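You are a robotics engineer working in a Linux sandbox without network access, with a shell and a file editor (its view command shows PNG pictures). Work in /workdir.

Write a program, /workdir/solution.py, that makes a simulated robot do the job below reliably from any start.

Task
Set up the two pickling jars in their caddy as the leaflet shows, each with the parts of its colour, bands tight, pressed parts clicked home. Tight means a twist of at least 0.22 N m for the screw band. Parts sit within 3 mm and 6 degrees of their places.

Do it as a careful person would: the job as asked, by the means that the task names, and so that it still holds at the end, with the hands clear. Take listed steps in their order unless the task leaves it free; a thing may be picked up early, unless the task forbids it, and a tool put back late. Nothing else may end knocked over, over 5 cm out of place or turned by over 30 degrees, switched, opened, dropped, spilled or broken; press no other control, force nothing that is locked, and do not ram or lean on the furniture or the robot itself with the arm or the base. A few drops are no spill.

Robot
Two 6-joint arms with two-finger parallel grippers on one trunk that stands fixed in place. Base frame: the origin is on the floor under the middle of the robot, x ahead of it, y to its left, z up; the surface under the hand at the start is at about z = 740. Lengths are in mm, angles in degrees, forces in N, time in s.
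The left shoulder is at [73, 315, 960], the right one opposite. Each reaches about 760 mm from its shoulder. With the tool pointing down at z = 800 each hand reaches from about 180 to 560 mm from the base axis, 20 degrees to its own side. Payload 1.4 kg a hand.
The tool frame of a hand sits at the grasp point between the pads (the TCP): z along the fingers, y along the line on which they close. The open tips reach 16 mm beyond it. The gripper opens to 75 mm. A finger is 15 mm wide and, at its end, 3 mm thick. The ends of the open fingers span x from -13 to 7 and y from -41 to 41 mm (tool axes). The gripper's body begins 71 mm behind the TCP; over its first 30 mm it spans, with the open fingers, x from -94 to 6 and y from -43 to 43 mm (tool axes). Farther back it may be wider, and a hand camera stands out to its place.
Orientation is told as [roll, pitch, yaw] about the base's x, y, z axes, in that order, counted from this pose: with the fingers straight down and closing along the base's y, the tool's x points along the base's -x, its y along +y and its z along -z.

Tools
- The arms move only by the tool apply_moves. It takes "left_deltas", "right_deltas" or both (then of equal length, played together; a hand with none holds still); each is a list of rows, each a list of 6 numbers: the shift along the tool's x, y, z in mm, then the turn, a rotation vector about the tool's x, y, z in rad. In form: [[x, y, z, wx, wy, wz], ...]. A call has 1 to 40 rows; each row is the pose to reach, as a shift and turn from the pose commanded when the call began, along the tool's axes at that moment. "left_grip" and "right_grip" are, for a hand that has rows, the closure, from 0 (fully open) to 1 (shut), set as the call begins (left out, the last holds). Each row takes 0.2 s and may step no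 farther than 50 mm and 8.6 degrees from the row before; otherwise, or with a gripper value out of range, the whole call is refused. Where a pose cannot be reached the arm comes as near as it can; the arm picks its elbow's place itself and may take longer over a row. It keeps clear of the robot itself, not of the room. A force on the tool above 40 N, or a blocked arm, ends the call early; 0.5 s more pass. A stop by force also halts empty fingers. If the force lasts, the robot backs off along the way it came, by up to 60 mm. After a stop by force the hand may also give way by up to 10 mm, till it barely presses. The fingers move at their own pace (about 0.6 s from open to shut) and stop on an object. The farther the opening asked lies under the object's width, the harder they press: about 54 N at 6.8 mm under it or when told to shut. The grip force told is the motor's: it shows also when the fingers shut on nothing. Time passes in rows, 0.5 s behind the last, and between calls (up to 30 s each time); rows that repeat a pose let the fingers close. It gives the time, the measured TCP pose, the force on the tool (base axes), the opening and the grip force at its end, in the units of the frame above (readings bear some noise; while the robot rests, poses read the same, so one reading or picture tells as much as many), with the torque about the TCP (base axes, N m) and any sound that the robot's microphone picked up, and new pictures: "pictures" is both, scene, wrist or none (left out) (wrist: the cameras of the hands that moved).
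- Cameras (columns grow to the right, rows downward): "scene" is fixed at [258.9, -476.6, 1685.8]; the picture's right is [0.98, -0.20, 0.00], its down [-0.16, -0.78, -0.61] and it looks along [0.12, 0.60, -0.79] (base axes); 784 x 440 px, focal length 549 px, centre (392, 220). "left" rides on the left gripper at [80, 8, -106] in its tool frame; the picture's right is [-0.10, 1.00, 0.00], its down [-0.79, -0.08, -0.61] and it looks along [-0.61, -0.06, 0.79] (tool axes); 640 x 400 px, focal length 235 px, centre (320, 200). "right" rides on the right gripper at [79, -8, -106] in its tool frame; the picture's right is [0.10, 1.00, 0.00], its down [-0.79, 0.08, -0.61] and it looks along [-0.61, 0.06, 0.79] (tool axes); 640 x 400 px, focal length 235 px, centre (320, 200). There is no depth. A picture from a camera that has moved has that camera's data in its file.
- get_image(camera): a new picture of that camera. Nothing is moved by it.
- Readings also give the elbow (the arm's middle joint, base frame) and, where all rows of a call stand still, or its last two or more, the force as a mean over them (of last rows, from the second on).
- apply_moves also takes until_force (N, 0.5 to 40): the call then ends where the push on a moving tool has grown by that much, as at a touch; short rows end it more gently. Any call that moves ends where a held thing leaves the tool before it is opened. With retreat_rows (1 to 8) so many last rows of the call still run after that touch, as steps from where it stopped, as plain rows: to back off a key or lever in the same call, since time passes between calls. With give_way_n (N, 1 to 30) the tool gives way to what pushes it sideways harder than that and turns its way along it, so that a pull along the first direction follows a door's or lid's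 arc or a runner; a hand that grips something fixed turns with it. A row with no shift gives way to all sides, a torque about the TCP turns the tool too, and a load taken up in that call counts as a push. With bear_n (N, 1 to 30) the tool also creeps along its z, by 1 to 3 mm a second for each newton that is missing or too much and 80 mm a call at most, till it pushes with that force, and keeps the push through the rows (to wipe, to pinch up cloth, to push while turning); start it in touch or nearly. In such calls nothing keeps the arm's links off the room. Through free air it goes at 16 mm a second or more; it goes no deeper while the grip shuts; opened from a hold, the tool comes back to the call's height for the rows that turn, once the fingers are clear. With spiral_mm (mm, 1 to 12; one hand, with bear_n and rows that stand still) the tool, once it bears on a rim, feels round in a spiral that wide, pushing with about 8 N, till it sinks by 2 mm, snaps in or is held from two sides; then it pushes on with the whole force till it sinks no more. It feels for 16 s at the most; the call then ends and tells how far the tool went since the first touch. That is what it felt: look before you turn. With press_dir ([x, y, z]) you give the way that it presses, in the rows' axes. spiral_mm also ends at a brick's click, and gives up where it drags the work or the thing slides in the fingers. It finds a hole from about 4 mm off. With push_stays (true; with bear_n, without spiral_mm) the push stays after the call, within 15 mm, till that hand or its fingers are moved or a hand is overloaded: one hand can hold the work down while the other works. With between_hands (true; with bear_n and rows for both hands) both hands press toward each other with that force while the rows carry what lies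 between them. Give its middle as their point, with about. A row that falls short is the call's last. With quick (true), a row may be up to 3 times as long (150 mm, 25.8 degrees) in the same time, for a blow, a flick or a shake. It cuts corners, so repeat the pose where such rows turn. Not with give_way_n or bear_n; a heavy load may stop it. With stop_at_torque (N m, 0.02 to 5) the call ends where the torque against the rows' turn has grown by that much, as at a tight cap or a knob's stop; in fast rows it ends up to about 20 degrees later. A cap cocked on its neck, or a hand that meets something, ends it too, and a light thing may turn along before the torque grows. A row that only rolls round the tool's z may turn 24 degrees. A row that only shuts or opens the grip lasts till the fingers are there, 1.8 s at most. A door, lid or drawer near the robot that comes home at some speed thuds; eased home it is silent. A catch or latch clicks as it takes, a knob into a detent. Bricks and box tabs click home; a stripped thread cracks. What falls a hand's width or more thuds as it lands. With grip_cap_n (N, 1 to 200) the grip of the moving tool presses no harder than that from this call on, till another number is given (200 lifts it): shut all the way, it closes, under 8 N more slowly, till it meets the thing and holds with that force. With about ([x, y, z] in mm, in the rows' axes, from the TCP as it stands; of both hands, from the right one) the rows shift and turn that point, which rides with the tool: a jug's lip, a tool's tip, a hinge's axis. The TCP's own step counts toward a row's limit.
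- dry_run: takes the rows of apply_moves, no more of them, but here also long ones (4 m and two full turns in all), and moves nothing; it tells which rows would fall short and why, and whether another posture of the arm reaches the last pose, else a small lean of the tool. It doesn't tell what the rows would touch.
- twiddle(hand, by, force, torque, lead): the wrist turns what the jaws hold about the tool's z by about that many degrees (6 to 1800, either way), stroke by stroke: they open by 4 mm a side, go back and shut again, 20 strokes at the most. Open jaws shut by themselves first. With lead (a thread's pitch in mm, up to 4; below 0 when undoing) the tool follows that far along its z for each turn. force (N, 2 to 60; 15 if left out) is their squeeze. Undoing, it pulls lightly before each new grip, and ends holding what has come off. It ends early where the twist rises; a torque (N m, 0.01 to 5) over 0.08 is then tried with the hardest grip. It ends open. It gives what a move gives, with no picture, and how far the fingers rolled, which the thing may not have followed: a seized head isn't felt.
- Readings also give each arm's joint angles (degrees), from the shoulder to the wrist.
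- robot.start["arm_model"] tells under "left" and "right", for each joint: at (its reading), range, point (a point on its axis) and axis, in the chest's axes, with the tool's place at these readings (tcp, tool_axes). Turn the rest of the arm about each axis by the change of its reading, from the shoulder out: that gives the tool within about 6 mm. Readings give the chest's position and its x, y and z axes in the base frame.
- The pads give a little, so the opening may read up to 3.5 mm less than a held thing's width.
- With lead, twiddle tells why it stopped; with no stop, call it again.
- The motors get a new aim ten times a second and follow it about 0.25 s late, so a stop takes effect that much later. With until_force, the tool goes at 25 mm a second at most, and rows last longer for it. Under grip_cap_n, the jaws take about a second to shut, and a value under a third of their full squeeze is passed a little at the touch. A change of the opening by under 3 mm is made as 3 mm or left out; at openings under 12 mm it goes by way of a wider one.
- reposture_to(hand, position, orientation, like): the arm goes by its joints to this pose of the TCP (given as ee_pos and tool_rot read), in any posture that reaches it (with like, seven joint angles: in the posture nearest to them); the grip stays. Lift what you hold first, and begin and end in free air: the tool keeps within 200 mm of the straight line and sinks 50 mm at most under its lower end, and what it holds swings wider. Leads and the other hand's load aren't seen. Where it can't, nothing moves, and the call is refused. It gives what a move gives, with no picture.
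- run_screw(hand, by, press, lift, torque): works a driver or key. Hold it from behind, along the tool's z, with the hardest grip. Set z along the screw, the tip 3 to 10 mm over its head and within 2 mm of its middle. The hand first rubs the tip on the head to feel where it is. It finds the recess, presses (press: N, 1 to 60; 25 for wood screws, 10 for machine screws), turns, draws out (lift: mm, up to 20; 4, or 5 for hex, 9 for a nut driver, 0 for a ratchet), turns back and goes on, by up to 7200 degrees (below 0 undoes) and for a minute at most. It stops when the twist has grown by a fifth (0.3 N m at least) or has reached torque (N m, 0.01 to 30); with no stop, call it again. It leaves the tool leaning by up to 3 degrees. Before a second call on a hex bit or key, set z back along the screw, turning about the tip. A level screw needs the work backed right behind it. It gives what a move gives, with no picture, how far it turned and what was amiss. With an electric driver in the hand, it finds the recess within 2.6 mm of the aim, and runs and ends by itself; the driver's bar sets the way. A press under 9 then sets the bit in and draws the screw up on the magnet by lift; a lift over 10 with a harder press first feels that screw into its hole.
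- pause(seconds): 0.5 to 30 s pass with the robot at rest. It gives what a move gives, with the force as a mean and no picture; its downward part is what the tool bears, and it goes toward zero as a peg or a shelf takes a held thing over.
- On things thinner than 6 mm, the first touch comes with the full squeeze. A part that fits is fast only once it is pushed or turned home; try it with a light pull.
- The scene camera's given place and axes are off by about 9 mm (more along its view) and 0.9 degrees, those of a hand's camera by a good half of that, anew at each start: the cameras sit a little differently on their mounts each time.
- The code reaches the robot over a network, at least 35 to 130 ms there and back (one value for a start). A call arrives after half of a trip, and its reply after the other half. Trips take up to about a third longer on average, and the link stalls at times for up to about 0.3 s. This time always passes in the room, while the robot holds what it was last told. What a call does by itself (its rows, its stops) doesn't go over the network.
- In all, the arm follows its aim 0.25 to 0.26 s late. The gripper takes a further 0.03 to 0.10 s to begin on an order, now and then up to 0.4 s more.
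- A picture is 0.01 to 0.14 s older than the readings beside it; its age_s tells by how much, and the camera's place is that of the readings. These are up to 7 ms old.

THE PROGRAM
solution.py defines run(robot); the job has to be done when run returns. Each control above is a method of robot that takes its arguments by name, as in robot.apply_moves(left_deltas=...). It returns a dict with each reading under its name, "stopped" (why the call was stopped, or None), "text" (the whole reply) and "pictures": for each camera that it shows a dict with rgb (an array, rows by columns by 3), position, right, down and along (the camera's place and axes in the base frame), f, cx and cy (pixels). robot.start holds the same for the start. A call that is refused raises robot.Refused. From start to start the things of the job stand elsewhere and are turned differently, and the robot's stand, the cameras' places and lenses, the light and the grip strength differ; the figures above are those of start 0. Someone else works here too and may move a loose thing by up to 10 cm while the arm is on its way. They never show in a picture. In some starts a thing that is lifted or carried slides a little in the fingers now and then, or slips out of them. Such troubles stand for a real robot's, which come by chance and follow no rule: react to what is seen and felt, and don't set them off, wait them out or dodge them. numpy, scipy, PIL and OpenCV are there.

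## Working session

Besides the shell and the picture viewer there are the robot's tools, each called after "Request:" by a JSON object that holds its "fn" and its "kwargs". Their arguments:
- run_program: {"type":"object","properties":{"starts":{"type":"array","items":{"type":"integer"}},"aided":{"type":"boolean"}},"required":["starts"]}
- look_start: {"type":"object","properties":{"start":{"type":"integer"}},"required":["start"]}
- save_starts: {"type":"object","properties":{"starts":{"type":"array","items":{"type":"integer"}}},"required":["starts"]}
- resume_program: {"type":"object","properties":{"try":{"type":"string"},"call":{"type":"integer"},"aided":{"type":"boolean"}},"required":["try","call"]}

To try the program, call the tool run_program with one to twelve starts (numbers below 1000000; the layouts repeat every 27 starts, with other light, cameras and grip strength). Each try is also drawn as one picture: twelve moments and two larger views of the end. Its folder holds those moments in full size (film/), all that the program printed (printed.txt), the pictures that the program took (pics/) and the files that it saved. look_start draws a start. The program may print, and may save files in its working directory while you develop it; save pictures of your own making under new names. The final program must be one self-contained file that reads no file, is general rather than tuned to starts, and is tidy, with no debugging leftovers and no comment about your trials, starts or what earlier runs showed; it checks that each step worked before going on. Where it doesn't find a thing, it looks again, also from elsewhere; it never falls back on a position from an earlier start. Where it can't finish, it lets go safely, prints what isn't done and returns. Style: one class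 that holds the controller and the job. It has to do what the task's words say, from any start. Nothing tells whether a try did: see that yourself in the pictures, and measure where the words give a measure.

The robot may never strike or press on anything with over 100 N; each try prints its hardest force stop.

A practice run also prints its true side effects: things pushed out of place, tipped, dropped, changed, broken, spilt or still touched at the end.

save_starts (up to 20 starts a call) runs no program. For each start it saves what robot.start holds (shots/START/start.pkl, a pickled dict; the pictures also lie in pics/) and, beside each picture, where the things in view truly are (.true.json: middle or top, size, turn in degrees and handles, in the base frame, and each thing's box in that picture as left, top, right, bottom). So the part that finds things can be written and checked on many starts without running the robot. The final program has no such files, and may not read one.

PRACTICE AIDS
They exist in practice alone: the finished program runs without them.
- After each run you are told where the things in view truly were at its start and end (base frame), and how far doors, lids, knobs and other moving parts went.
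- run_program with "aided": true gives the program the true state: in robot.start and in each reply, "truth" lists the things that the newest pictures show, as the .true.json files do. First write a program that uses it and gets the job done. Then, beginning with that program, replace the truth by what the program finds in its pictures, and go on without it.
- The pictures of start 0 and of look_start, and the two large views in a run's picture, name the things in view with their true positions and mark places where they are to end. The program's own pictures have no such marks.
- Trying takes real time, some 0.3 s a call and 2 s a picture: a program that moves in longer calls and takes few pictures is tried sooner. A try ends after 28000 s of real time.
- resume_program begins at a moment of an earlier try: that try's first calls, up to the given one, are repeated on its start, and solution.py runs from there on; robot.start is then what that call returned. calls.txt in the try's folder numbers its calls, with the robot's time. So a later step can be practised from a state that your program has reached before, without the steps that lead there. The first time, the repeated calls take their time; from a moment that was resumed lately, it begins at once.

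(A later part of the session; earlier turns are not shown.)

```bash
cd /workdir; cat runs/02[1-4]_start*/log.txt | grep DONE | awk '{split($2,a,"."); k=a[2]; $1="";$2=""; gsub(/\[|\]/," "); d[k]=d[k] " | " $1 "," $2 "," $3 "/" $5} END{for(k in d) print k, substr(d[k],1,420)}'; grep -h "heard" runs/02[1-4]_start*/log.txt | sed 's/.*heard/heard/' | cut -c1-40 | sort | uniq -c
```

```text
jar  | -1.1,-1.5,1.4/0.3 | 0.9,-0.4,0.1/0.4 | 0.5,-0.7,-0.1/1.9 | -0.6,-2.1,0.6/0.3 | -1.2,-2.,1.5/0.1 | 0.3,-1.1,0.7/0.3 | -0.3,-0.9,0.3/1.0 | 1.1,-1.1,-0.1/0.9 | 1.6,0.5,0.7/0.7 | -0.6,0.5,1.6/0.1 | -0.6,-0.7,1./0.3 | 0.9,-0.8,0.7/1.1 | -0.6,-0.4,0./0.4 | 1.5,-1.8,1./0.3 | 0.6,1.1,0.7/0.4 | 0.9,1.1,0.8/0.8 | -0.6,0.5,1.4/0.3 | -0.1,0.3,1./0.8
bell  | 0.1,1.3,0.4/0.1 | 0.1,-0.8,0.6/0.3 | 0.1,0.4,-0.6/0.2 | -0.2,-0.2,0.6/0.2 | 0.7,-0.6,0.8/1.1 | -0.3,-0.3,-0.2/0.4
cap  | -0.6,0.5,1.2/0.5 | 0.6,-0.6,-0.1/0.1 | 0.3,0.1,0./0.4 | 1.,-0.2,0.1/0.8
tamper  | 0.6,-0.8,1./0.4 | -1.,-1.5,1.5/0.6 | 1.,-1.1,0.8/0.8 | -0.,-1.,0.8/0.7
weight  | -0.2,0.6,1.9/0.3 | -0.1,-0.8,0.9/0.2 | 0.2,-1.1,1.8/0.6 | -0.4,-0.1,1.5/0.3 | 0.,-0.5,1.5/0.6 | -0.5,-0.,1./0.1 | 0.5,-0.5,1./0.1 | 0.7,0.5,1.2/0.4 | 0.1,0.3,0.1/0.2 | 0.5,0.5,0.5/1.2 | 0.5,-0.,0.9/0.4 | -0.1,0.8,1.1/2.9 | -0.4,-0.2,1.3/0.2 | 0.1,-0.9,0.3/0.2 | -1.,0.,0.8/0.4 | -0.4,-0.1,0.9/0.2
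lid  | 0.9,1.,-0.5/0.1 | 0.4,0.3,1.1/0.3 | 0.2,0.4,0.9/0.6 | -0.1,-0.1,0.9/0.4 | 0.9,0.8,-0.9/0.2 | 0.1,-0.2,0.5/0.2 | -0.,1.,-0.5/0.1 | 0.1,-0.5,0.5/0.3 | -0.3,-0.4,0.2/0.8 | -0.5,-0.8,1./0.3 | 0.1,0.1,0./0.3 | -0.7,1.,-0./0.0 | -0.4,1.2,0.5/0.2 | -0.7,-1.1,-0.8/0.9 | 0.3,0.,1.1/0.4
airlock  | -0.7,-0.9,1.3/1.0 | 0.7,1.1,1.1/0.7 | -0.4,-1.,1./0.9 | -0.7,-0.8,1./0.5 | -0.7,-0.2,1./1.3 | -0.6,-0.4,0.8/0.7
band  | 0.4,0.3,0.3/0.6 | -2.3,0.7,1.1/0.7 | 0.1,-0.2,0.4/0.6 | 0.8,0.3,0.2/0.5 | -0.9,-0.2,0.1/0.6 | -0.1,-1.2,0.2/0.4 | 0.9,0.5,0.3/0.3 | 0.1,-1.5,0.2/0.6 | -0.5,-0.7,0.5/0.7 | -0.4,-0.2,-0.4/0.1
grommet  | 0.4,-0.2,0.3/0.7 | -0.3,0.4,-0.9/0.1 | -0.4,0.8,-1.3/0.1 | 0.1,0.1,-0.5/0.6 | 0.4,0.1,-0.6/0.3 | 0.8,1.6,-2.1/0.3 | 1.5,-1.2,-1.7/1.2 | 0.1,0.1,-1.2/0.3
     18 heard: snap
```

```bash
cd /workdir; wc -l src/*.py; cat build.sh; cat src/a_head.py src/b_shapes.py
```

```text
  177 src/a_head.py
  161 src/b_shapes.py
  237 src/c_vision.py
   64 src/d_hand.py
  439 src/e_model.py
  188 src/f_move.py
   93 src/g_plan.py
  239 src/h_work.py
  150 src/i_job.py
 1748 total
#!/bin/sh
cat /workdir/src/[a-z]_*.py > /workdir/dev/job.py
"""Sets up the two pickling jars in their caddy, step by step as the leaflet shows.

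One Kalman filter holds the pose of every thing together with the errors of both arms and their
cameras; each hand picture updates it by fitting the outlines of the things' shapes to the edges.
Grasps, places to hand things over and paths are searched anew from that model before each move.
The arms are soft, so a push is commanded as the joint offsets that yield the wanted force.
Lengths are in mm, angles in rad unless they are given to np.radians, forces in N.
"""
from itertools import product
from types import SimpleNamespace

import cv2
import numpy as np
from scipy.spatial.transform import Rotation

cv2.setNumThreads(1)

TABLE = 740.0
TRUNK = np.array([135.0, 420.0, 1000.0])
UP = np.array([0.0, 0.0, 1.0])
DOWN = np.diag([-1.0, 1.0, -1.0])


class Record(SimpleNamespace):
    """Named values; a record equals only itself."""

    __eq__, __ne__, __hash__ = object.__eq__, object.__ne__, object.__hash__


# ---------------------------------------------------------------- poses

def frame(p=(0, 0, 0), R=np.eye(3)):
    p, R = np.asarray(p, float), np.asarray(R, float)
    T = np.zeros(np.broadcast_shapes(p.shape[:-1], R.shape[:-2]) + (4, 4))
    T[..., :3, :3], T[..., :3, 3], T[..., 3, 3] = R, p, 1
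    return T


def spin(axis, angle):
    c, s = np.cos(angle), np.sin(angle)
    i, j = (axis + 1) % 3, (axis + 2) % 3
    R = np.zeros(np.shape(angle) + (3, 3))
    R[..., axis, axis], R[..., i, i], R[..., j, j], R[..., i, j], R[..., j, i] = 1, c, c, -s, s
    return R


def inverse(T):
    R = np.swapaxes(T[..., :3, :3], -1, -2)
    return frame(-(R @ T[..., :3, 3:])[..., 0], R)


def apply(T, points):
    return points @ np.swapaxes(T[..., :3, :3], -1, -2) + T[..., None, :3, 3]


def step_to_pose(step):
    return frame(step[..., :3], Rotation.from_rotvec(step[..., 3:]).as_matrix())


def pose_to_step(T):
    return np.concatenate([T[..., :3, 3], Rotation.from_matrix(T[..., :3, :3]).as_rotvec()], -1)


def adjoint(T):
    R = T[:3, :3]
    return np.block([[R, np.cross(T[:3, 3], R.T).T], [np.zeros((3, 3)), R]])


def heading(v):
    return np.arctan2(v[..., 1], v[..., 0])


def wrapped(angle):
    return (angle + np.pi) % (2 * np.pi) - np.pi


def length(v):
    return np.linalg.norm(v, axis=-1)


def ramp(x, low, high):
    return np.clip((x - low) / (high - low), 0, 1)


def doubt(shift, turn):
    """Covariance of a pose from its spreads in mm and degrees."""
    return np.diag(np.r_[np.broadcast_to(shift, 3), np.radians(np.broadcast_to(turn, 3))] ** 2)


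# ---------------------------------------------------------------- arms

JOINTS = [0, 1, 3, 4, 5, 6]
AXES = [2, 1, 1, 1, 0, 2]
REST = np.radians([0, 0, 90, 90, 90, 0])
STIFFNESS = np.array([80.0, 80.0, 80.0, 10.0, 10.0, 10.0])
FRICTION = np.radians([0.19, 0.6, 0.41, 0.3, 0.36, 0.34])
# Spread of the joints' reading errors: offset, drift, play under load, flex per N m, backlash.
JOINT_DOUBT = np.radians([[1.5, 1.5, 1.5, 4.0, 2.0, 2.0],
                          [0.07, 0.04, 0.05, 0.12, 0.12, 0.1],
                          [0.0, 0.0, 0.0, 0.4, 0.25, 0.0],
                          [0.03, 0.05, 0.15, 0.6, 0.4, 0.0],
                          [0.15, 0.03, 0.03, 0.05, 0.08, 0.1]])


def arm_geometry(model, chest):
    """Joint centres, signs and limits, with the angles counted from the posture REST."""
    points = np.array(model["point"])[JOINTS] + chest
    axes = np.array(model["axis"])[JOINTS]
    tcp = np.array(model["tcp"]) + chest
    back = REST - np.radians(model["at"])[JOINTS]
    for i in range(6):
        R = Rotation.from_rotvec(axes[i] * back[i]).as_matrix()
        points[i + 1:] = (points[i + 1:] - points[i]) @ R.T + points[i]
        axes[i + 1:] = axes[i + 1:] @ R.T
        tcp = R @ (tcp - points[i]) + points[i]
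    points = points.round()
    points[4] = points[5] = points[5, 0], points[5, 1], points[4, 2]
    sign = np.sign(axes[range(6), AXES])
    limits = np.sort(sign[:, None] * (np.radians(model["range"])[JOINTS] - REST[:, None]), axis=1)
    limits[2:4, 0] = np.radians([-64, -165])
    return Record(points=points, tcp=tcp, sign=sign, limits=limits)


def links(geometry, q):
    """Poses of the six joints and of the tool."""
    T, poses = np.eye(4), []
    for i, offset in enumerate(np.diff(geometry.points, axis=0, prepend=0)):
        T = T @ frame(offset, spin(AXES[i], q[..., i]))
        poses.append(T)
    return np.stack(poses + [T @ frame(geometry.tcp - geometry.points[5], DOWN)], axis=-3)


def tool_at(geometry, q):
    return links(geometry, q)[..., 6, :, :]


def joints_for(geometry, T):
    """Inverse kinematics; a pose out of reach yields a straight elbow, beyond that joint's limit."""
    R = T[..., :3, :3] @ DOWN
    wrist = T[..., :3, 3] - R @ (geometry.tcp - geometry.points[5]) - geometry.points[0]
    swing = heading(wrist)
    M = spin(2, -swing) @ R
    lean = np.arctan2(M[..., 0, 2], M[..., 2, 2])
    stub, upper, fore, drop = np.diff(geometry.points[:5], axis=0) @ [1, 0, 1j]
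    reach = length(wrist[..., :2]) + 1j * wrist[..., 2] - stub - drop * np.exp(-1j * lean)
    cosine = (abs(reach) ** 2 - abs(upper) ** 2 - abs(fore) ** 2) / (2 * abs(upper * fore))
    elbow = np.arccos(np.clip(cosine, -1, 1)) + np.angle(fore / upper)
    shoulder = np.angle((upper + fore * np.exp(-1j * elbow)) / reach)
    elbow = np.where(cosine < 1, elbow, -np.pi)
    return np.stack([swing, shoulder, elbow, wrapped(lean - shoulder - elbow),
                     -np.arcsin(np.clip(M[..., 1, 2], -1, 1)), np.arctan2(M[..., 1, 0], M[..., 1, 1])], -1)


def joint_axes(poses):
    return np.stack([poses[..., i, :3, axis] for i, axis in enumerate(AXES)], axis=-2)


def torques(poses, point, force):
    """Joint torques (N m) of a force that acts at a point of the last link."""
    lever = (point[..., None, :] - poses[..., :6, :3, 3]) / 1000
    return (np.cross(lever, np.asarray(force)[..., None, :]) * joint_axes(poses)).sum(-1)


def gravity_torques(poses):
    P = poses[..., :3, 3]
    hand = (poses[..., 6, :, :] @ [-44, 0, -100, 1])[..., :3]
    centres = [(P[..., i, :] + P[..., i + 1, :]) / 2 for i in (1, 2, 3)] + [P[..., 5, :], hand]
    return sum(torques(poses, centre, -9.81 * mass * UP) * (np.arange(6) <= i + 1)
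               for i, (centre, mass) in enumerate(zip(centres, (1.4, 1.0, 0.45, 0.4, 0.7))))


def error_terms(geometry, q, load, slack):
    """What each row of JOINT_DOUBT is multiplied by, at a posture and a load on the tool."""
    poses = links(geometry, q)
    torque = gravity_torques(poses) + torques(poses, poses[..., 6, :3, 3], load)
    return np.stack(np.broadcast_arrays(1.0, 1.0, np.tanh(torque / 0.1), torque, slack), axis=-2)


# ---------------------------------------------------------------- shapes

def solid(profile, core=(0, 0), at=(0, 0), hole=False):
    """A rectangle of half sizes core, grown by the radius that the profile gives for each height."""
    r, z = np.array(profile, float).T
    return Record(r=r, z=z, rising=z + 1e-4 * np.arange(len(z)), core=np.array(core, float),
                  at=np.array(at, float), hole=hole)


def ring(s, i, count=24):
    angle = (np.arange(count) + 0.5) * 2 * np.pi / count
    way = np.c_[np.cos(angle), np.sin(angle)]
    return np.c_[s.at + s.core * np.sign(way) + s.r[i] * way, np.full(count, s.z[i])]


def patches(solids):
    """Convex pieces that add to a silhouette, or cut from it, as pairs of corners and value."""
    return [(np.vstack([ring(s, i), ring(s, min(i + 1, len(s.r) - 1))]), int(not s.hole))
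            for s in solids for i in range(max(len(s.r) - 1, 1))]


def finger_patches(opening):
    points = np.vstack([FINGER, [[7, 64, -68], [-90, 38, -62]]]) + [0, opening / 2 - 37.5, 0]
    return [(piece * [1, side, 1], 1) for piece in (points[1:6], points[[0, 1, 5, 6, 7]]) for side in (-1, 1)]


def shape(solids, lines=(), tinted=None, glass=(), clear_above=-1, **rest):
    """Opaque solids, lines drawn on them, the part that shows the thing's colour, and glass round them."""
    hull = glass or [s for s in solids if not s.hole]
    height = max(s.z[-1] for s in hull)
    radius = max(length(s.core) + s.r.max() for s in hull)
    return Record(solids=solids, lines=[np.array(line, float) for line in lines], glass=glass, hull=hull, clear_above=clear_above,
                  tinted=patches(tinted or [s for s in solids if not s.hole]), height=height, radius=radius,
                  middle=UP * height / 2, bound=np.hypot(radius, height / 2), **rest)


def rectangle(centre, u, v):
    return [np.add(centre, np.multiply(u, a) + np.multiply(v, b))
            for a, b in ((-1, -1), (1, -1), (1, 1), (-1, 1), (-1, -1))]


POCKETS = {"purple": -68.0, "orange": 68.0}
TAG_Y = -43.7
LABEL = np.array([0, -29.1, 49.0])
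LEAFLET = np.array([[0, 207.5, 0], [0, -207.5, 0], [153, -207.5, 250], [153, 207.5, 250]])
FINGER = np.array([[6, 62.6, -52], [6, 45.4, -11.6], [5.6, 40.7, 16.1], [5.6, 38, 16.1],
                   [-7.4, 37.6, 14.6], [-47, 39.5, -31]])

SHAPES = {
    "caddy": shape(
        [solid([(0, 0), (0, 34)], (125, 55)), solid([(10.4, 10), (10.4, 34)], hole=True)]
        + [solid([(2, 10), (2, 32), (4, 34)], (28, 28), (x, 0), hole=True) for x in POCKETS.values()],
        [rectangle((x, TAG_Y, 34), (28.4, 0, 0), (0, 6.9, 0)) for x in POCKETS.values()], turns=2),
    "jar": shape(
        [solid([(5.5, 4), (5.5, 73.3)], (20.7, 20.7))], [rectangle(LABEL, (21, 0, 0), (0, 0, 12))],
        glass=[solid([(8.5, 0), (8.5, 79)], (20.5, 20.5)), solid([(25, 79), (25, 102)])], clear_above=65, turns=4),
    "weight": shape([solid([(18.8, 0), (20, 2), (20, 8.7), (6.8, 8.7), (6.8, 25.6), (4.8, 27.5)])], turns=0),
    "lid": shape([solid([(19.5, 0), (21, 4.8), (25, 4.8), (25, 7.3), (11.9, 7.3), (11.9, 18)]),
                  solid([(7, -1), (7, 16), (8.2, 18)], hole=True)], turns=0),
    "band": shape([solid([(29, 0), (29, 12.7), (28, 15)]),
                   solid([(25.5, -1), (25.5, 13), (20.3, 13), (20.3, 15)], hole=True)],
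                  tinted=[solid([(29, 13), (28, 15)]), solid([(20.3, 14)], hole=True)], turns=0),
    "grommet": shape([solid([(5.4, 0), (7, 2), (7, 8), (11, 8), (11, 17)]),
                      solid([(3.7, -1), (3.7, 16), (4.7, 17)], hole=True)], turns=0),
    "airlock": shape([solid([(2.4, 0), (3.4, 1), (3.4, 13), (7.3, 13), (16.5, 18.3), (16.5, 21.9),
                             (4.1, 21.9), (4.1, 50.3), (2.5, 52)])],
                     glass=[solid([(3.4, 0), (3.4, 18.3)]), solid([(16.5, 18.3), (16.5, 60)])], turns=0),
    "bell": shape([solid([(11, 0), (11, 28.8), (6, 30)])], turns=0),
    "cap": shape([solid([(19.5, 0), (19.5, 12.4), (10, 14)])], turns=0),
    "tamper": shape([solid([(10, 0), (10, 32), (6.9, 46), (6.9, 70), (11, 81), (11, 98), (7, 104)])], turns=0),
    "holder": shape([solid([(24, 0), (24, 11), (19.7, 30)]), solid([(11, 11), (11, 30)], hole=True)], turns=0),
    "block": shape([solid([(0, 0), (0, 21.5)], (24, 24)), solid([(3.9, 5), (3.9, 21.5)], hole=True)], turns=4),
    "fingers": Record(solids=[], glass=[], clear_above=-99, lines=[FINGER, FINGER * [1, -1, 1]], tinted=finger_patches(75),
                      middle=np.zeros(3), bound=60),
}
HOLDER_FLOOR = 11.0
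SHAPES["stand"] = shape(SHAPES["holder"].hull + [solid(np.c_[s.r, s.z + HOLDER_FLOOR]) for s in SHAPES["tamper"].hull],
                        turns=0)


def corners(form):
    return np.vstack([ring(s, i, 8) for s in form.hull for i in range(len(s.r))])


def radial(s, P):
    d = np.abs(P[..., :2] - s.at) - s.core
    x, y = d[..., 0], d[..., 1]
    return np.hypot(np.maximum(x, 0), np.maximum(y, 0)) + np.minimum(np.maximum(x, y), 0)


def inside(solids, P, skin=0.15):
    result, z = np.zeros(P.shape[:-1], bool), P[..., 2]
    for s in solids:
        beyond = radial(s, P) - np.interp(z, s.rising, s.r)
        if s.hole:
            result &= (beyond > skin) | (z < s.z[0] - skin)
        else:
            result |= (beyond < -skin) & (z > s.z[0] + skin) & (z < s.z[-1] - skin)
    return result


def distance(form, P):
    """About how far points in a shape's frame lie from its hull; below zero inside."""
    result = np.inf
    for s in form.hull:
        out = radial(s, P)
        for r, low, high in zip(np.maximum(s.r[:-1], s.r[1:]), s.z[:-1], s.z[1:]):
            if high > low:
                x, y = out - r, np.maximum(low - P[..., 2], P[..., 2] - high)
                result = np.minimum(result, np.hypot(np.maximum(x, 0), np.maximum(y, 0)) + np.minimum(np.maximum(x, y), 0))
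    return result


def outline(solids, lines, eye, spacing):
    """Points and tangents along lines, along the creases of solids and along their limbs as seen from eye."""
    points, tangents = [], []
    segments = [pair for line in lines for pair in zip(line[:-1], line[1:])]
    for s in solids:
        for i, (r, z) in enumerate(zip(s.r, s.z)):
            if z >= 0 and s.core.any():
                for k, side in product((0, 1), (-1, 1)):
                    along, across = np.eye(3)[k], np.eye(3)[1 - k]
                    middle = np.r_[s.at, z] + side * (s.core[1 - k] + r) * across
                    segments.append((middle - s.core[k] * along, middle + s.core[k] * along))
            if z >= 0 and r > 2:
                points.append(ring(s, i, 4 * int(np.clip(1.6 * r / spacing, 1 if s.core.any() else 3, 18))))
                outward = points[-1][:, :2] - s.at
                tangents.append(np.cross(UP, np.c_[outward - s.core * np.sign(outward), np.zeros(len(outward))]))
            if s.hole or i == 0 or z - s.z[i - 1] < 2.5:
                continue
            if s.core.any():
                sideways = np.array([-eye[1], eye[0]]) / (length(eye[:2]) + 1e-6)
                ways = [sideways, -sideways] if r else np.array(list(product((-1, 1), (-1, 1))))
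            else:
                slope = (r - s.r[i - 1]) / (z - s.z[i - 1])
                cosine = (r + slope * (eye[2] - z)) / (length(eye[:2]) + 1e-6)
                angles = heading(eye) + np.arccos(cosine) * np.array([-1, 1]) if abs(cosine) < 1 else []
                ways = [np.array([np.cos(angle), np.sin(angle)]) for angle in angles]
            segments += [[np.r_[s.core * np.sign(way) + s.r[j] * way, s.z[j]] for j in (i - 1, i)] for way in ways]
    for start, end in segments:
        count = int(np.clip(length(end - start) / spacing, 1, 40))
        points.append(start + (np.arange(count)[:, None] + 0.5) / count * (end - start))
        tangents.append(np.tile(end - start, (count, 1)))
    tangents = np.vstack(tangents)
    return np.vstack(points), tangents / length(tangents)[:, None]


RAY = np.r_[0.6, 1.2, 2:12:1.5, 12:60:3, 60:260:10]


def hidden(form, points, eye):
    """Which points the shape hides from eye, both given in its own frame."""
    way = (eye - points) / length(eye - points)[:, None]
    nearest = ((form.middle - points) * way).sum(1)
    passing = (length(points + nearest[:, None] * way - form.middle) < form.bound) & (nearest > -form.bound)
    steps = np.maximum(nearest[passing] - form.bound, 0)[:, None] + RAY[RAY < 2 * form.bound]
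    result = np.zeros(len(points), bool)
    result[passing] = inside(form.solids, points[passing, None] + steps[..., None] * way[passing, None]).any(1)
    return result
```

```bash
cd /workdir; cat src/c_vision.py src/d_hand.py
```

```text
# ---------------------------------------------------------------- pictures

# How far a pixel is of a colour, from its log red/green, log blue/green and log brightness,
# each counted from that of the table.
TINTS = {
    "table": lambda r, b, l: ramp(r, 0.06, 0.03) * ramp(b, 0.15, 0.08),
    "purple": lambda r, b, l: ramp(np.minimum(r, b), 0.1, 0.4),
    "orange": lambda r, b, l: ramp(np.minimum(r - 0.1, -b), 0.15, 0.45),
    "carrot": lambda r, b, l: ramp(r, 0.15, 0.35) * ramp(b, -0.05, -0.2),
    "cabbage": lambda r, b, l: ramp(r, 0.1, 0.3) * ramp(b, -0.05, 0.1),
    "brown": lambda r, b, l: ramp(r, 0.25, 0.45),
    "wood": lambda r, b, l: ramp(r, 0.1, 0.22) * ramp(r, 0.55, 0.45) * ramp(b, -0.1, -0.22),
    "white": lambda r, b, l: ramp(r, 0.02, 0.06) * ramp(r, 0.28, 0.2) * ramp(b, -0.15, -0.08) * ramp(l, -0.7, -0.4),
    "dark": lambda r, b, l: ramp(l, -0.6, -1.0) * ramp(r, 0.0, 0.05) * ramp(r, 0.4, 0.3),
    "metal": lambda r, b, l: ramp(r, 0.03, 0.11) * ramp(r, 0.45, 0.35) * ramp(abs(b), 0.3, 0.2),
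}


def develop(view, green):
    """Gives a view its colour ratios, counted from the table's colour nearby; returns the table's mean colour."""
    logs = np.log(cv2.GaussianBlur(view.rgb.astype(np.float32), (0, 0), 0.7) + 4)
    ratios = np.dstack([logs[..., 0] - logs[..., 1], logs[..., 2] - logs[..., 1], logs.mean(2)])
    lit = ~view.mask & (view.rgb[..., 1] > 35)
    greenest = min(np.percentile(ratios[..., 0] + ~lit, 3), green[0] + 0.05)
    table = lit & (ratios[..., 0] < greenest + 0.05) & (abs(ratios[..., 1] - green[1]) < 0.2)
    if table.sum() > 4000:
        green = np.median(ratios[table], axis=0)
    ratios -= green
    for _ in range(3):
        table = lit & (ratios[..., 0] < 0.035) & (abs(ratios[..., 1]) < 0.2)
        small = cv2.resize(np.dstack([ratios * table[..., None], table]).astype(np.float32), None,
                           fx=0.125, fy=0.125, interpolation=cv2.INTER_AREA)
        small = cv2.GaussianBlur(small, (0, 0), 2.5)
        ratios -= cv2.resize(small[..., :3] / (small[..., 3:] + 0.1), table.shape[::-1])
    view.ratios, view.tints = ratios.astype(np.float16), {}
    return green


def tint(view, colour):
    if colour not in view.tints:
        share = TINTS[colour](*np.moveaxis(view.ratios.astype(np.float32), 2, 0))
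        view.tints[colour] = np.uint8(255 * share)
    return view.tints[colour]


def project(view, P):
    return P[..., :2] / np.maximum(P[..., 2:], 5) * view.f + view.centre


def sample(image, uv):
    """Interpolated values at pixels given as rows x columns x 2; zero outside the image."""
    return cv2.remap(image, uv.astype(np.float32), None, cv2.INTER_LINEAR).astype(np.float32)


def in_sight(view, P, masked=True):
    """Which points, given in the camera's frame, lie in the picture and not behind the gripper."""
    uv = project(view, P)
    size = np.array(view.mask.shape[::-1])
    column, row = np.moveaxis(np.clip(uv, 0, size - 1).astype(int), -1, 0)
    return (P[..., 2] > 20) & ((uv > 4) & (uv < size - 5)).all(-1) & ~(view.mask[row, column] & masked)


def silhouette(view, pieces, A):
    """The pixels that convex pieces cover when their pose in the camera's frame is A."""
    image = np.zeros(view.mask.shape, np.uint8)
    for points, value in pieces:
        P = apply(A, points)
        if P[:, 2].max() > 20:
            uv = np.clip(project(view, P), -2000, 2000)
            outward = uv - uv.mean(0)
            hull = cv2.convexHull(np.int32(16 * uv - 8 * outward / (length(outward)[:, None] + 0.5)))
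            cv2.fillConvexPoly(image, hull, value, shift=4)
    return image


def grown(image, pixels):
    return cv2.dilate(np.uint8(image), np.ones((2 * pixels + 1,) * 2, np.uint8)) > 0


def gripper_mask(view, tool, opening):
    """The pixels that the gripper covers when its pose in the camera's frame is tool."""
    body = np.array(list(product((7, -94), (-45, 45), (-62, -100))) + list(product((-15,), (-35, 35), (-150,))))
    return grown(silhouette(view, finger_patches(opening) + [(body, 1)], tool), 3)


def pixel_rates(view, A, points, tangents):
    """Pixels and normals of outline points, and how far along the normals a step of the pose moves them."""
    P = apply(A, points)
    uv = project(view, P)
    along = project(view, P + 0.1 * tangents @ A[:3, :3].T) - uv
    normal = along[:, ::-1] * [1, -1] / (length(along)[:, None] + 1e-9)
    rate = np.c_[normal, -(normal * P[:, :2]).sum(1) / P[:, 2]] * view.f / P[:, 2:] @ A[:3, :3]
    return uv, normal, np.c_[rate, np.cross(points, rate)]


def colour_steps(share, uv, inward, reach):
    """Offsets along inward to where a colour begins, and how clearly it does."""
    offsets = np.arange(-reach, reach + 0.1, 0.5)
    profile = sample(share, uv[:, None] + np.arange(-reach - 3, reach + 3.1, 0.5)[:, None] * inward[:, None]) / 255
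    total = np.cumsum(profile, axis=1)
    rise = (total[:, 12:] - 2 * total[:, 6:-6] + total[:, :-12]) / 6
    best = (rise * np.exp(-0.5 * (offsets / reach) ** 2)).argmax(1)
    return offsets[best] + 0.25, ramp(rise[np.arange(len(best)), best], 0.15, 0.6)


def edge_steps(view, uv, normal, reach):
    """Offsets along normal to the nearest edge, and how clear it is."""
    offsets = np.arange(-reach - 1.5, reach + 1.6, 0.5)
    line = uv[:, None] + offsets[:, None] * normal[:, None]
    along = (normal[:, ::-1] * [1, -1])[:, None]
    profile = np.sqrt(sum(sample(view.rgb, line + k * along) for k in (-1, 0, 1)) / 3 + 2)
    slope = profile[:, 4:] + profile[:, 3:-1] - profile[:, 1:-3] - profile[:, :-4]
    grey = slope.mean(-1, keepdims=True)
    strength = np.sqrt(grey[..., 0] ** 2 + 4 * ((slope - grey) ** 2).mean(-1)) / 2
    before, here, after, offsets = strength[:, :-2], strength[:, 1:-1], strength[:, 2:], offsets[3:-3]
    score = ((here >= before) & (here >= after)) * np.minimum(here, 1.5) * np.exp(-0.5 * (offsets / (0.6 * reach)) ** 2)
    best = np.arange(len(uv)), score.argmax(1)
    fine = (before - after)[best] / np.minimum((before - 2 * here + after)[best], -1e-6) / 4
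    return offsets[best[1]] + np.clip(fine, -0.25, 0.25), (score[best] > 0) * ramp(here[best], 0.25, 0.85)


def sides(view, pieces, A, points, tangents):
    """For outline points, the sign of the normal that leads into the silhouette; zero off its border."""
    uv, normal, _ = pixel_rates(view, A, points, tangents)
    cover = sample(255 * silhouette(view, pieces, A), uv[:, None] + [[1.5], [-1.5]] * normal[:, None])
    return np.round((cover[:, 0] - cover[:, 1]) / 255)


def edges(view, form, A):
    """Points and tangents of the edges that a shape may show; glass shows its silhouette alone."""
    eye = inverse(A)[:3, 3]
    spacing = 3.5 * length(eye - form.middle) / view.f
    points, tangents = outline(form.solids, form.lines, eye, spacing)
    if form.glass:
        more, along = outline(form.glass, [], eye, spacing)
        border = sides(view, patches(form.glass), A, more, along) != 0
        return np.vstack([points, more[border]]), np.vstack([tangents, along[border]])
    return points, tangents


def fit(view, form, colour, A, expected, covariance, visible, coarse=True):
    """Fits a shape to the picture, from the pose A on and held toward the expected one.

    A coarse fit goes by the colour first, and is left out where the nearest edges would do as well.
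    Gives the pose, the quadratic form of its fit there, the share of the outline that lies on
    edges and the share that has the right colour inside; None if too little of it is in sight.
    """
    points = np.vstack([piece for piece, _ in form.tinted])[::7]
    points = points[in_sight(view, apply(A, points), False)]
    if len(points) == 0:
        return None
    rates = pixel_rates(view, A, points, np.cross(points - form.middle, inverse(A)[:3, 3]) / 1e4)[2]
    reach = min(3 * np.sqrt((rates @ covariance * rates).sum(1).mean()), 16) * coarse
    if coarse and reach < 3:
        return None
    reaches = [round(r) for r in (reach, reach * 0.6, reach * 0.35, 3.0) if 3 <= r <= reach] + [2.0, 1.5, 1.5]
    for turn, reach in enumerate(reaches):
        if turn == 0 or reach == 2:
            points, tangents = edges(view, form, A)
            seen = visible(points, A)
            if seen.sum() < 12:
                return None
            points, tangents = points[seen], tangents[seen]
            side = sides(view, form.tinted, A, points, tangents) * (points[:, 2] > form.clear_above)
        uv, normal, rates = pixel_rates(view, A, points, tangents)
        if reach > 2:
            offsets, clear = colour_steps(tint(view, colour), uv, side[:, None] * normal, reach)
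            offsets = offsets * side
        else:
            offsets, clear = edge_steps(view, uv, normal, reach)
        done, step = pose_to_step(inverse(expected) @ A), np.zeros(6)
        for scale in (reach, reach / 2, reach / 3):
            weight = clear / (1 + ((offsets - rates @ step) / scale) ** 2) / (0.4 * reach) ** 2
            H, b = rates.T * weight @ rates, rates.T @ (weight * offsets)
            step = covariance @ np.linalg.solve(np.eye(6) + H @ covariance, b + H @ done) - done
        A = A @ step_to_pose(step)
    inner = (uv + 2 * side[:, None] * normal)[side != 0]
    coloured, bare = (sample(tint(view, c), inner[None]).mean() / 255 for c in (colour, "table")) if len(inner) > 5 else (1, 0)
    support = np.mean(clear * (abs(offsets - rates @ step) < 0.8))
    damping = np.linalg.inv(np.eye(6) + H @ doubt(0.1 + length(A[:3, 3]) / 1200, 0.3 + 20 / form.bound))
    return Record(A=A, H=damping @ H, b=damping @ (b - H @ step), count=len(points), coloured=coloured,
                  support=support, merit=support - 0.35 - 0.6 * max(0.5 - max(coloured, 0.35 * (1 - bare)), 0))


def misfit(fitted, expected, covariance):
    """How unlikely a fit is, in squared spreads, for a pose that was expected with this covariance."""
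    offset = pose_to_step(inverse(fitted.A) @ expected)
    pull = fitted.b - fitted.H @ offset
    cost = offset @ fitted.H @ offset - 2 * fitted.b @ offset
    return cost - pull @ covariance @ np.linalg.solve(np.eye(6) + fitted.H @ covariance, pull)


def on_plane(view, camera, uv, height):
    way = camera[:3, :3] @ np.r_[(uv - view.centre) / view.f, 1]
    return camera[:3, 3] + way * (height - camera[2, 3]) / min(way[2], -1e-3)


def sightings(view, camera, form, colour, stances, ignored):
    """Poses on the table at which a shape, in one of its stances, covers a patch of its colour."""
    patches = np.uint8((tint(view, colour) > 127) & ~ignored)
    count, labels, boxes, centres = cv2.connectedComponentsWithStats(patches)
    found = []
    for label in range(1, count):
        left, top, width, height, area = boxes[label]
        height_of_middle = TABLE + apply(stances[0], form.middle[None])[0, 2]
        spot = on_plane(view, camera, centres[label], height_of_middle)
        size = 2 * form.bound * view.f / max(apply(inverse(camera), spot[None])[0, 2], 20)
        if area < 25 or length(spot - camera[:3, 3]) > 750 or not 0.3 * size < np.hypot(width, height) < 2.4 * size:
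            continue
        corner = np.maximum([left, top] - np.int32(size / 2), 0)
        window = np.s_[corner[1]:top + height + int(size / 2), corner[0]:left + width + int(size / 2)]
        part = Record(f=view.f, centre=view.centre - corner, mask=ignored[window])
        patch, tried = labels[window] == label, []
        if tint(view, "table")[window][grown(patch, 5) & ~grown(patch, 2)].mean() < 60:
            continue
        for stance in stances:
            place = spot * [1, 1, 0] + TABLE * UP
            for _ in range(3):
                pose = frame(place) @ stance
                whole = silhouette(part, form.tinted, inverse(camera) @ pose) > 0
                cover = whole & ~part.mask
                if not cover.any():
                    break
                middle = np.argwhere(cover).mean(0)[::-1]
                place = place + spot - on_plane(part, camera, middle, height_of_middle)
            else:
                hit = (cover & patch).sum()
                overlap = hit / (cover.sum() + area - hit)
                framed = in_sight(view, apply(inverse(camera) @ pose, corners(form)), False)
                shown = cover.sum() / whole.sum() * framed.mean()
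                tried.append(Record(view=view, camera=camera, pose=pose, overlap=overlap, shown=shown, area=area))
        best = max(tried, key=lambda t: t.overlap, default=None)
        if best and best.overlap > 0.3 and best.shown > 0.5:
            found.append(best)
    return found


# ---------------------------------------------------------------- the hand

PAD = np.array([-1.0, 0.0, 9.0])
OPEN = 75.0
# Balls that fill the hand, as x, y, z and radius; a finger's y is counted from the face of its pad.
FINGER_BALLS = np.array([
    [4, 1.5, 14, 2], [3, 2.5, 7, 3], [2, 3.5, -2, 4], [1, 4.5, -12, 5], [-2, 8, -27, 8], [-6, 11, -44, 12],
    [-7, 13, -62, 14], [-6, 1.5, 13, 2], [-10, 2, 6, 2.5], [-17, 2.5, -2, 3], [-25, 3, -11, 3.5], [-33, 4, -20, 4],
    [-44, 5, -32, 5], [-58, 5, -45, 6], [-75, 5, -55, 7], [-88, 4, -62, 6], [-25, 8, -40, 9], [-35, 10, -60, 12],
    [-58, 8, -62, 9]])
BODY_BALLS = np.array([[x, y, -86, 18] for x in (-10, -44, -78) for y in (-29, 0, 29)] + [
    [-44, 0, -122, 38], [-44, 0, -166, 42], [87, 0, -115, 25], [55, 0, -135, 18], [20, 0, -140, 18]])
ARM_RADII = np.array([45, 40, 40])


def hand_balls(opening):
    finger = FINGER_BALLS + [0, opening / 2, 0, 0]
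    return np.vstack([finger, finger * [1, -1, 1, 1], BODY_BALLS])


def arm_balls(poses):
    """Centres of balls round the wrist and the forearm."""
    elbow, wrist = poses[..., 2, :3, 3], poses[..., 3, :3, 3]
    return np.stack([wrist, 0.7 * wrist + 0.3 * elbow, 0.4 * wrist + 0.6 * elbow], axis=-2)


def hand_pose(point, yaw, pitch):
    """The tool's pose with the pads at a point; below zero, pitch swings the fingers ahead."""
    return frame(point, spin(2, yaw) @ spin(1, pitch) @ DOWN) @ frame(-PAD)


def raised(T, height):
    return frame(np.multiply.outer(height, UP)) @ T


def joint_margin(geometry, q):
    return np.minimum(q - geometry.limits[:, 0], geometry.limits[:, 1] - q).min(-1)


def trunk_gap(geometry, q, balls):
    """How far the hand stays from the zone that the robot keeps clear round its trunk."""
    P = abs(apply(tool_at(geometry, q), balls[:, :3]))
    return (length(np.maximum(P - TRUNK, 0)) - balls[:, 3]).min(-1) - 32


def paced(geometry, postures, speed):
    """Rows of postures along a path, with a soft start and end, at a speed in mm a row."""
    postures = np.array(postures)
    turns = np.degrees(abs(np.diff(postures, axis=0)))
    shifts = length(np.diff(tool_at(geometry, postures)[:, :3, 3], axis=0))
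    way = np.r_[0, np.cumsum(np.max([turns.max(1) / 3, turns.sum(1) / 7, shifts / speed], axis=0) + 1e-6)]
    count = int(way[-1] + min(way[-1], 2) + 1)
    steps = np.minimum(np.minimum(np.arange(1, count + 1), np.arange(count, 0, -1)), 3)
    return np.column_stack([np.interp(np.cumsum(steps) * way[-1] / steps.sum(), way, q) for q in postures.T])


def subdivided(geometry, start, commands):
    """The commands within the joints' limits, with rows put in where a step would be too long."""
    commands = np.clip(np.vstack([start, commands]), *geometry.limits.T)
    tools = tool_at(geometry, commands)
    steps = pose_to_step(inverse(tools[:-1]) @ tools[1:])
    counts = 1 + np.maximum(length(steps[:, :3]) / 47, length(steps[:, 3:]) / 0.14).astype(int)
    return np.vstack([np.linspace(a, b, count + 1)[1:] for a, b, count in zip(commands, commands[1:], counts)])
```

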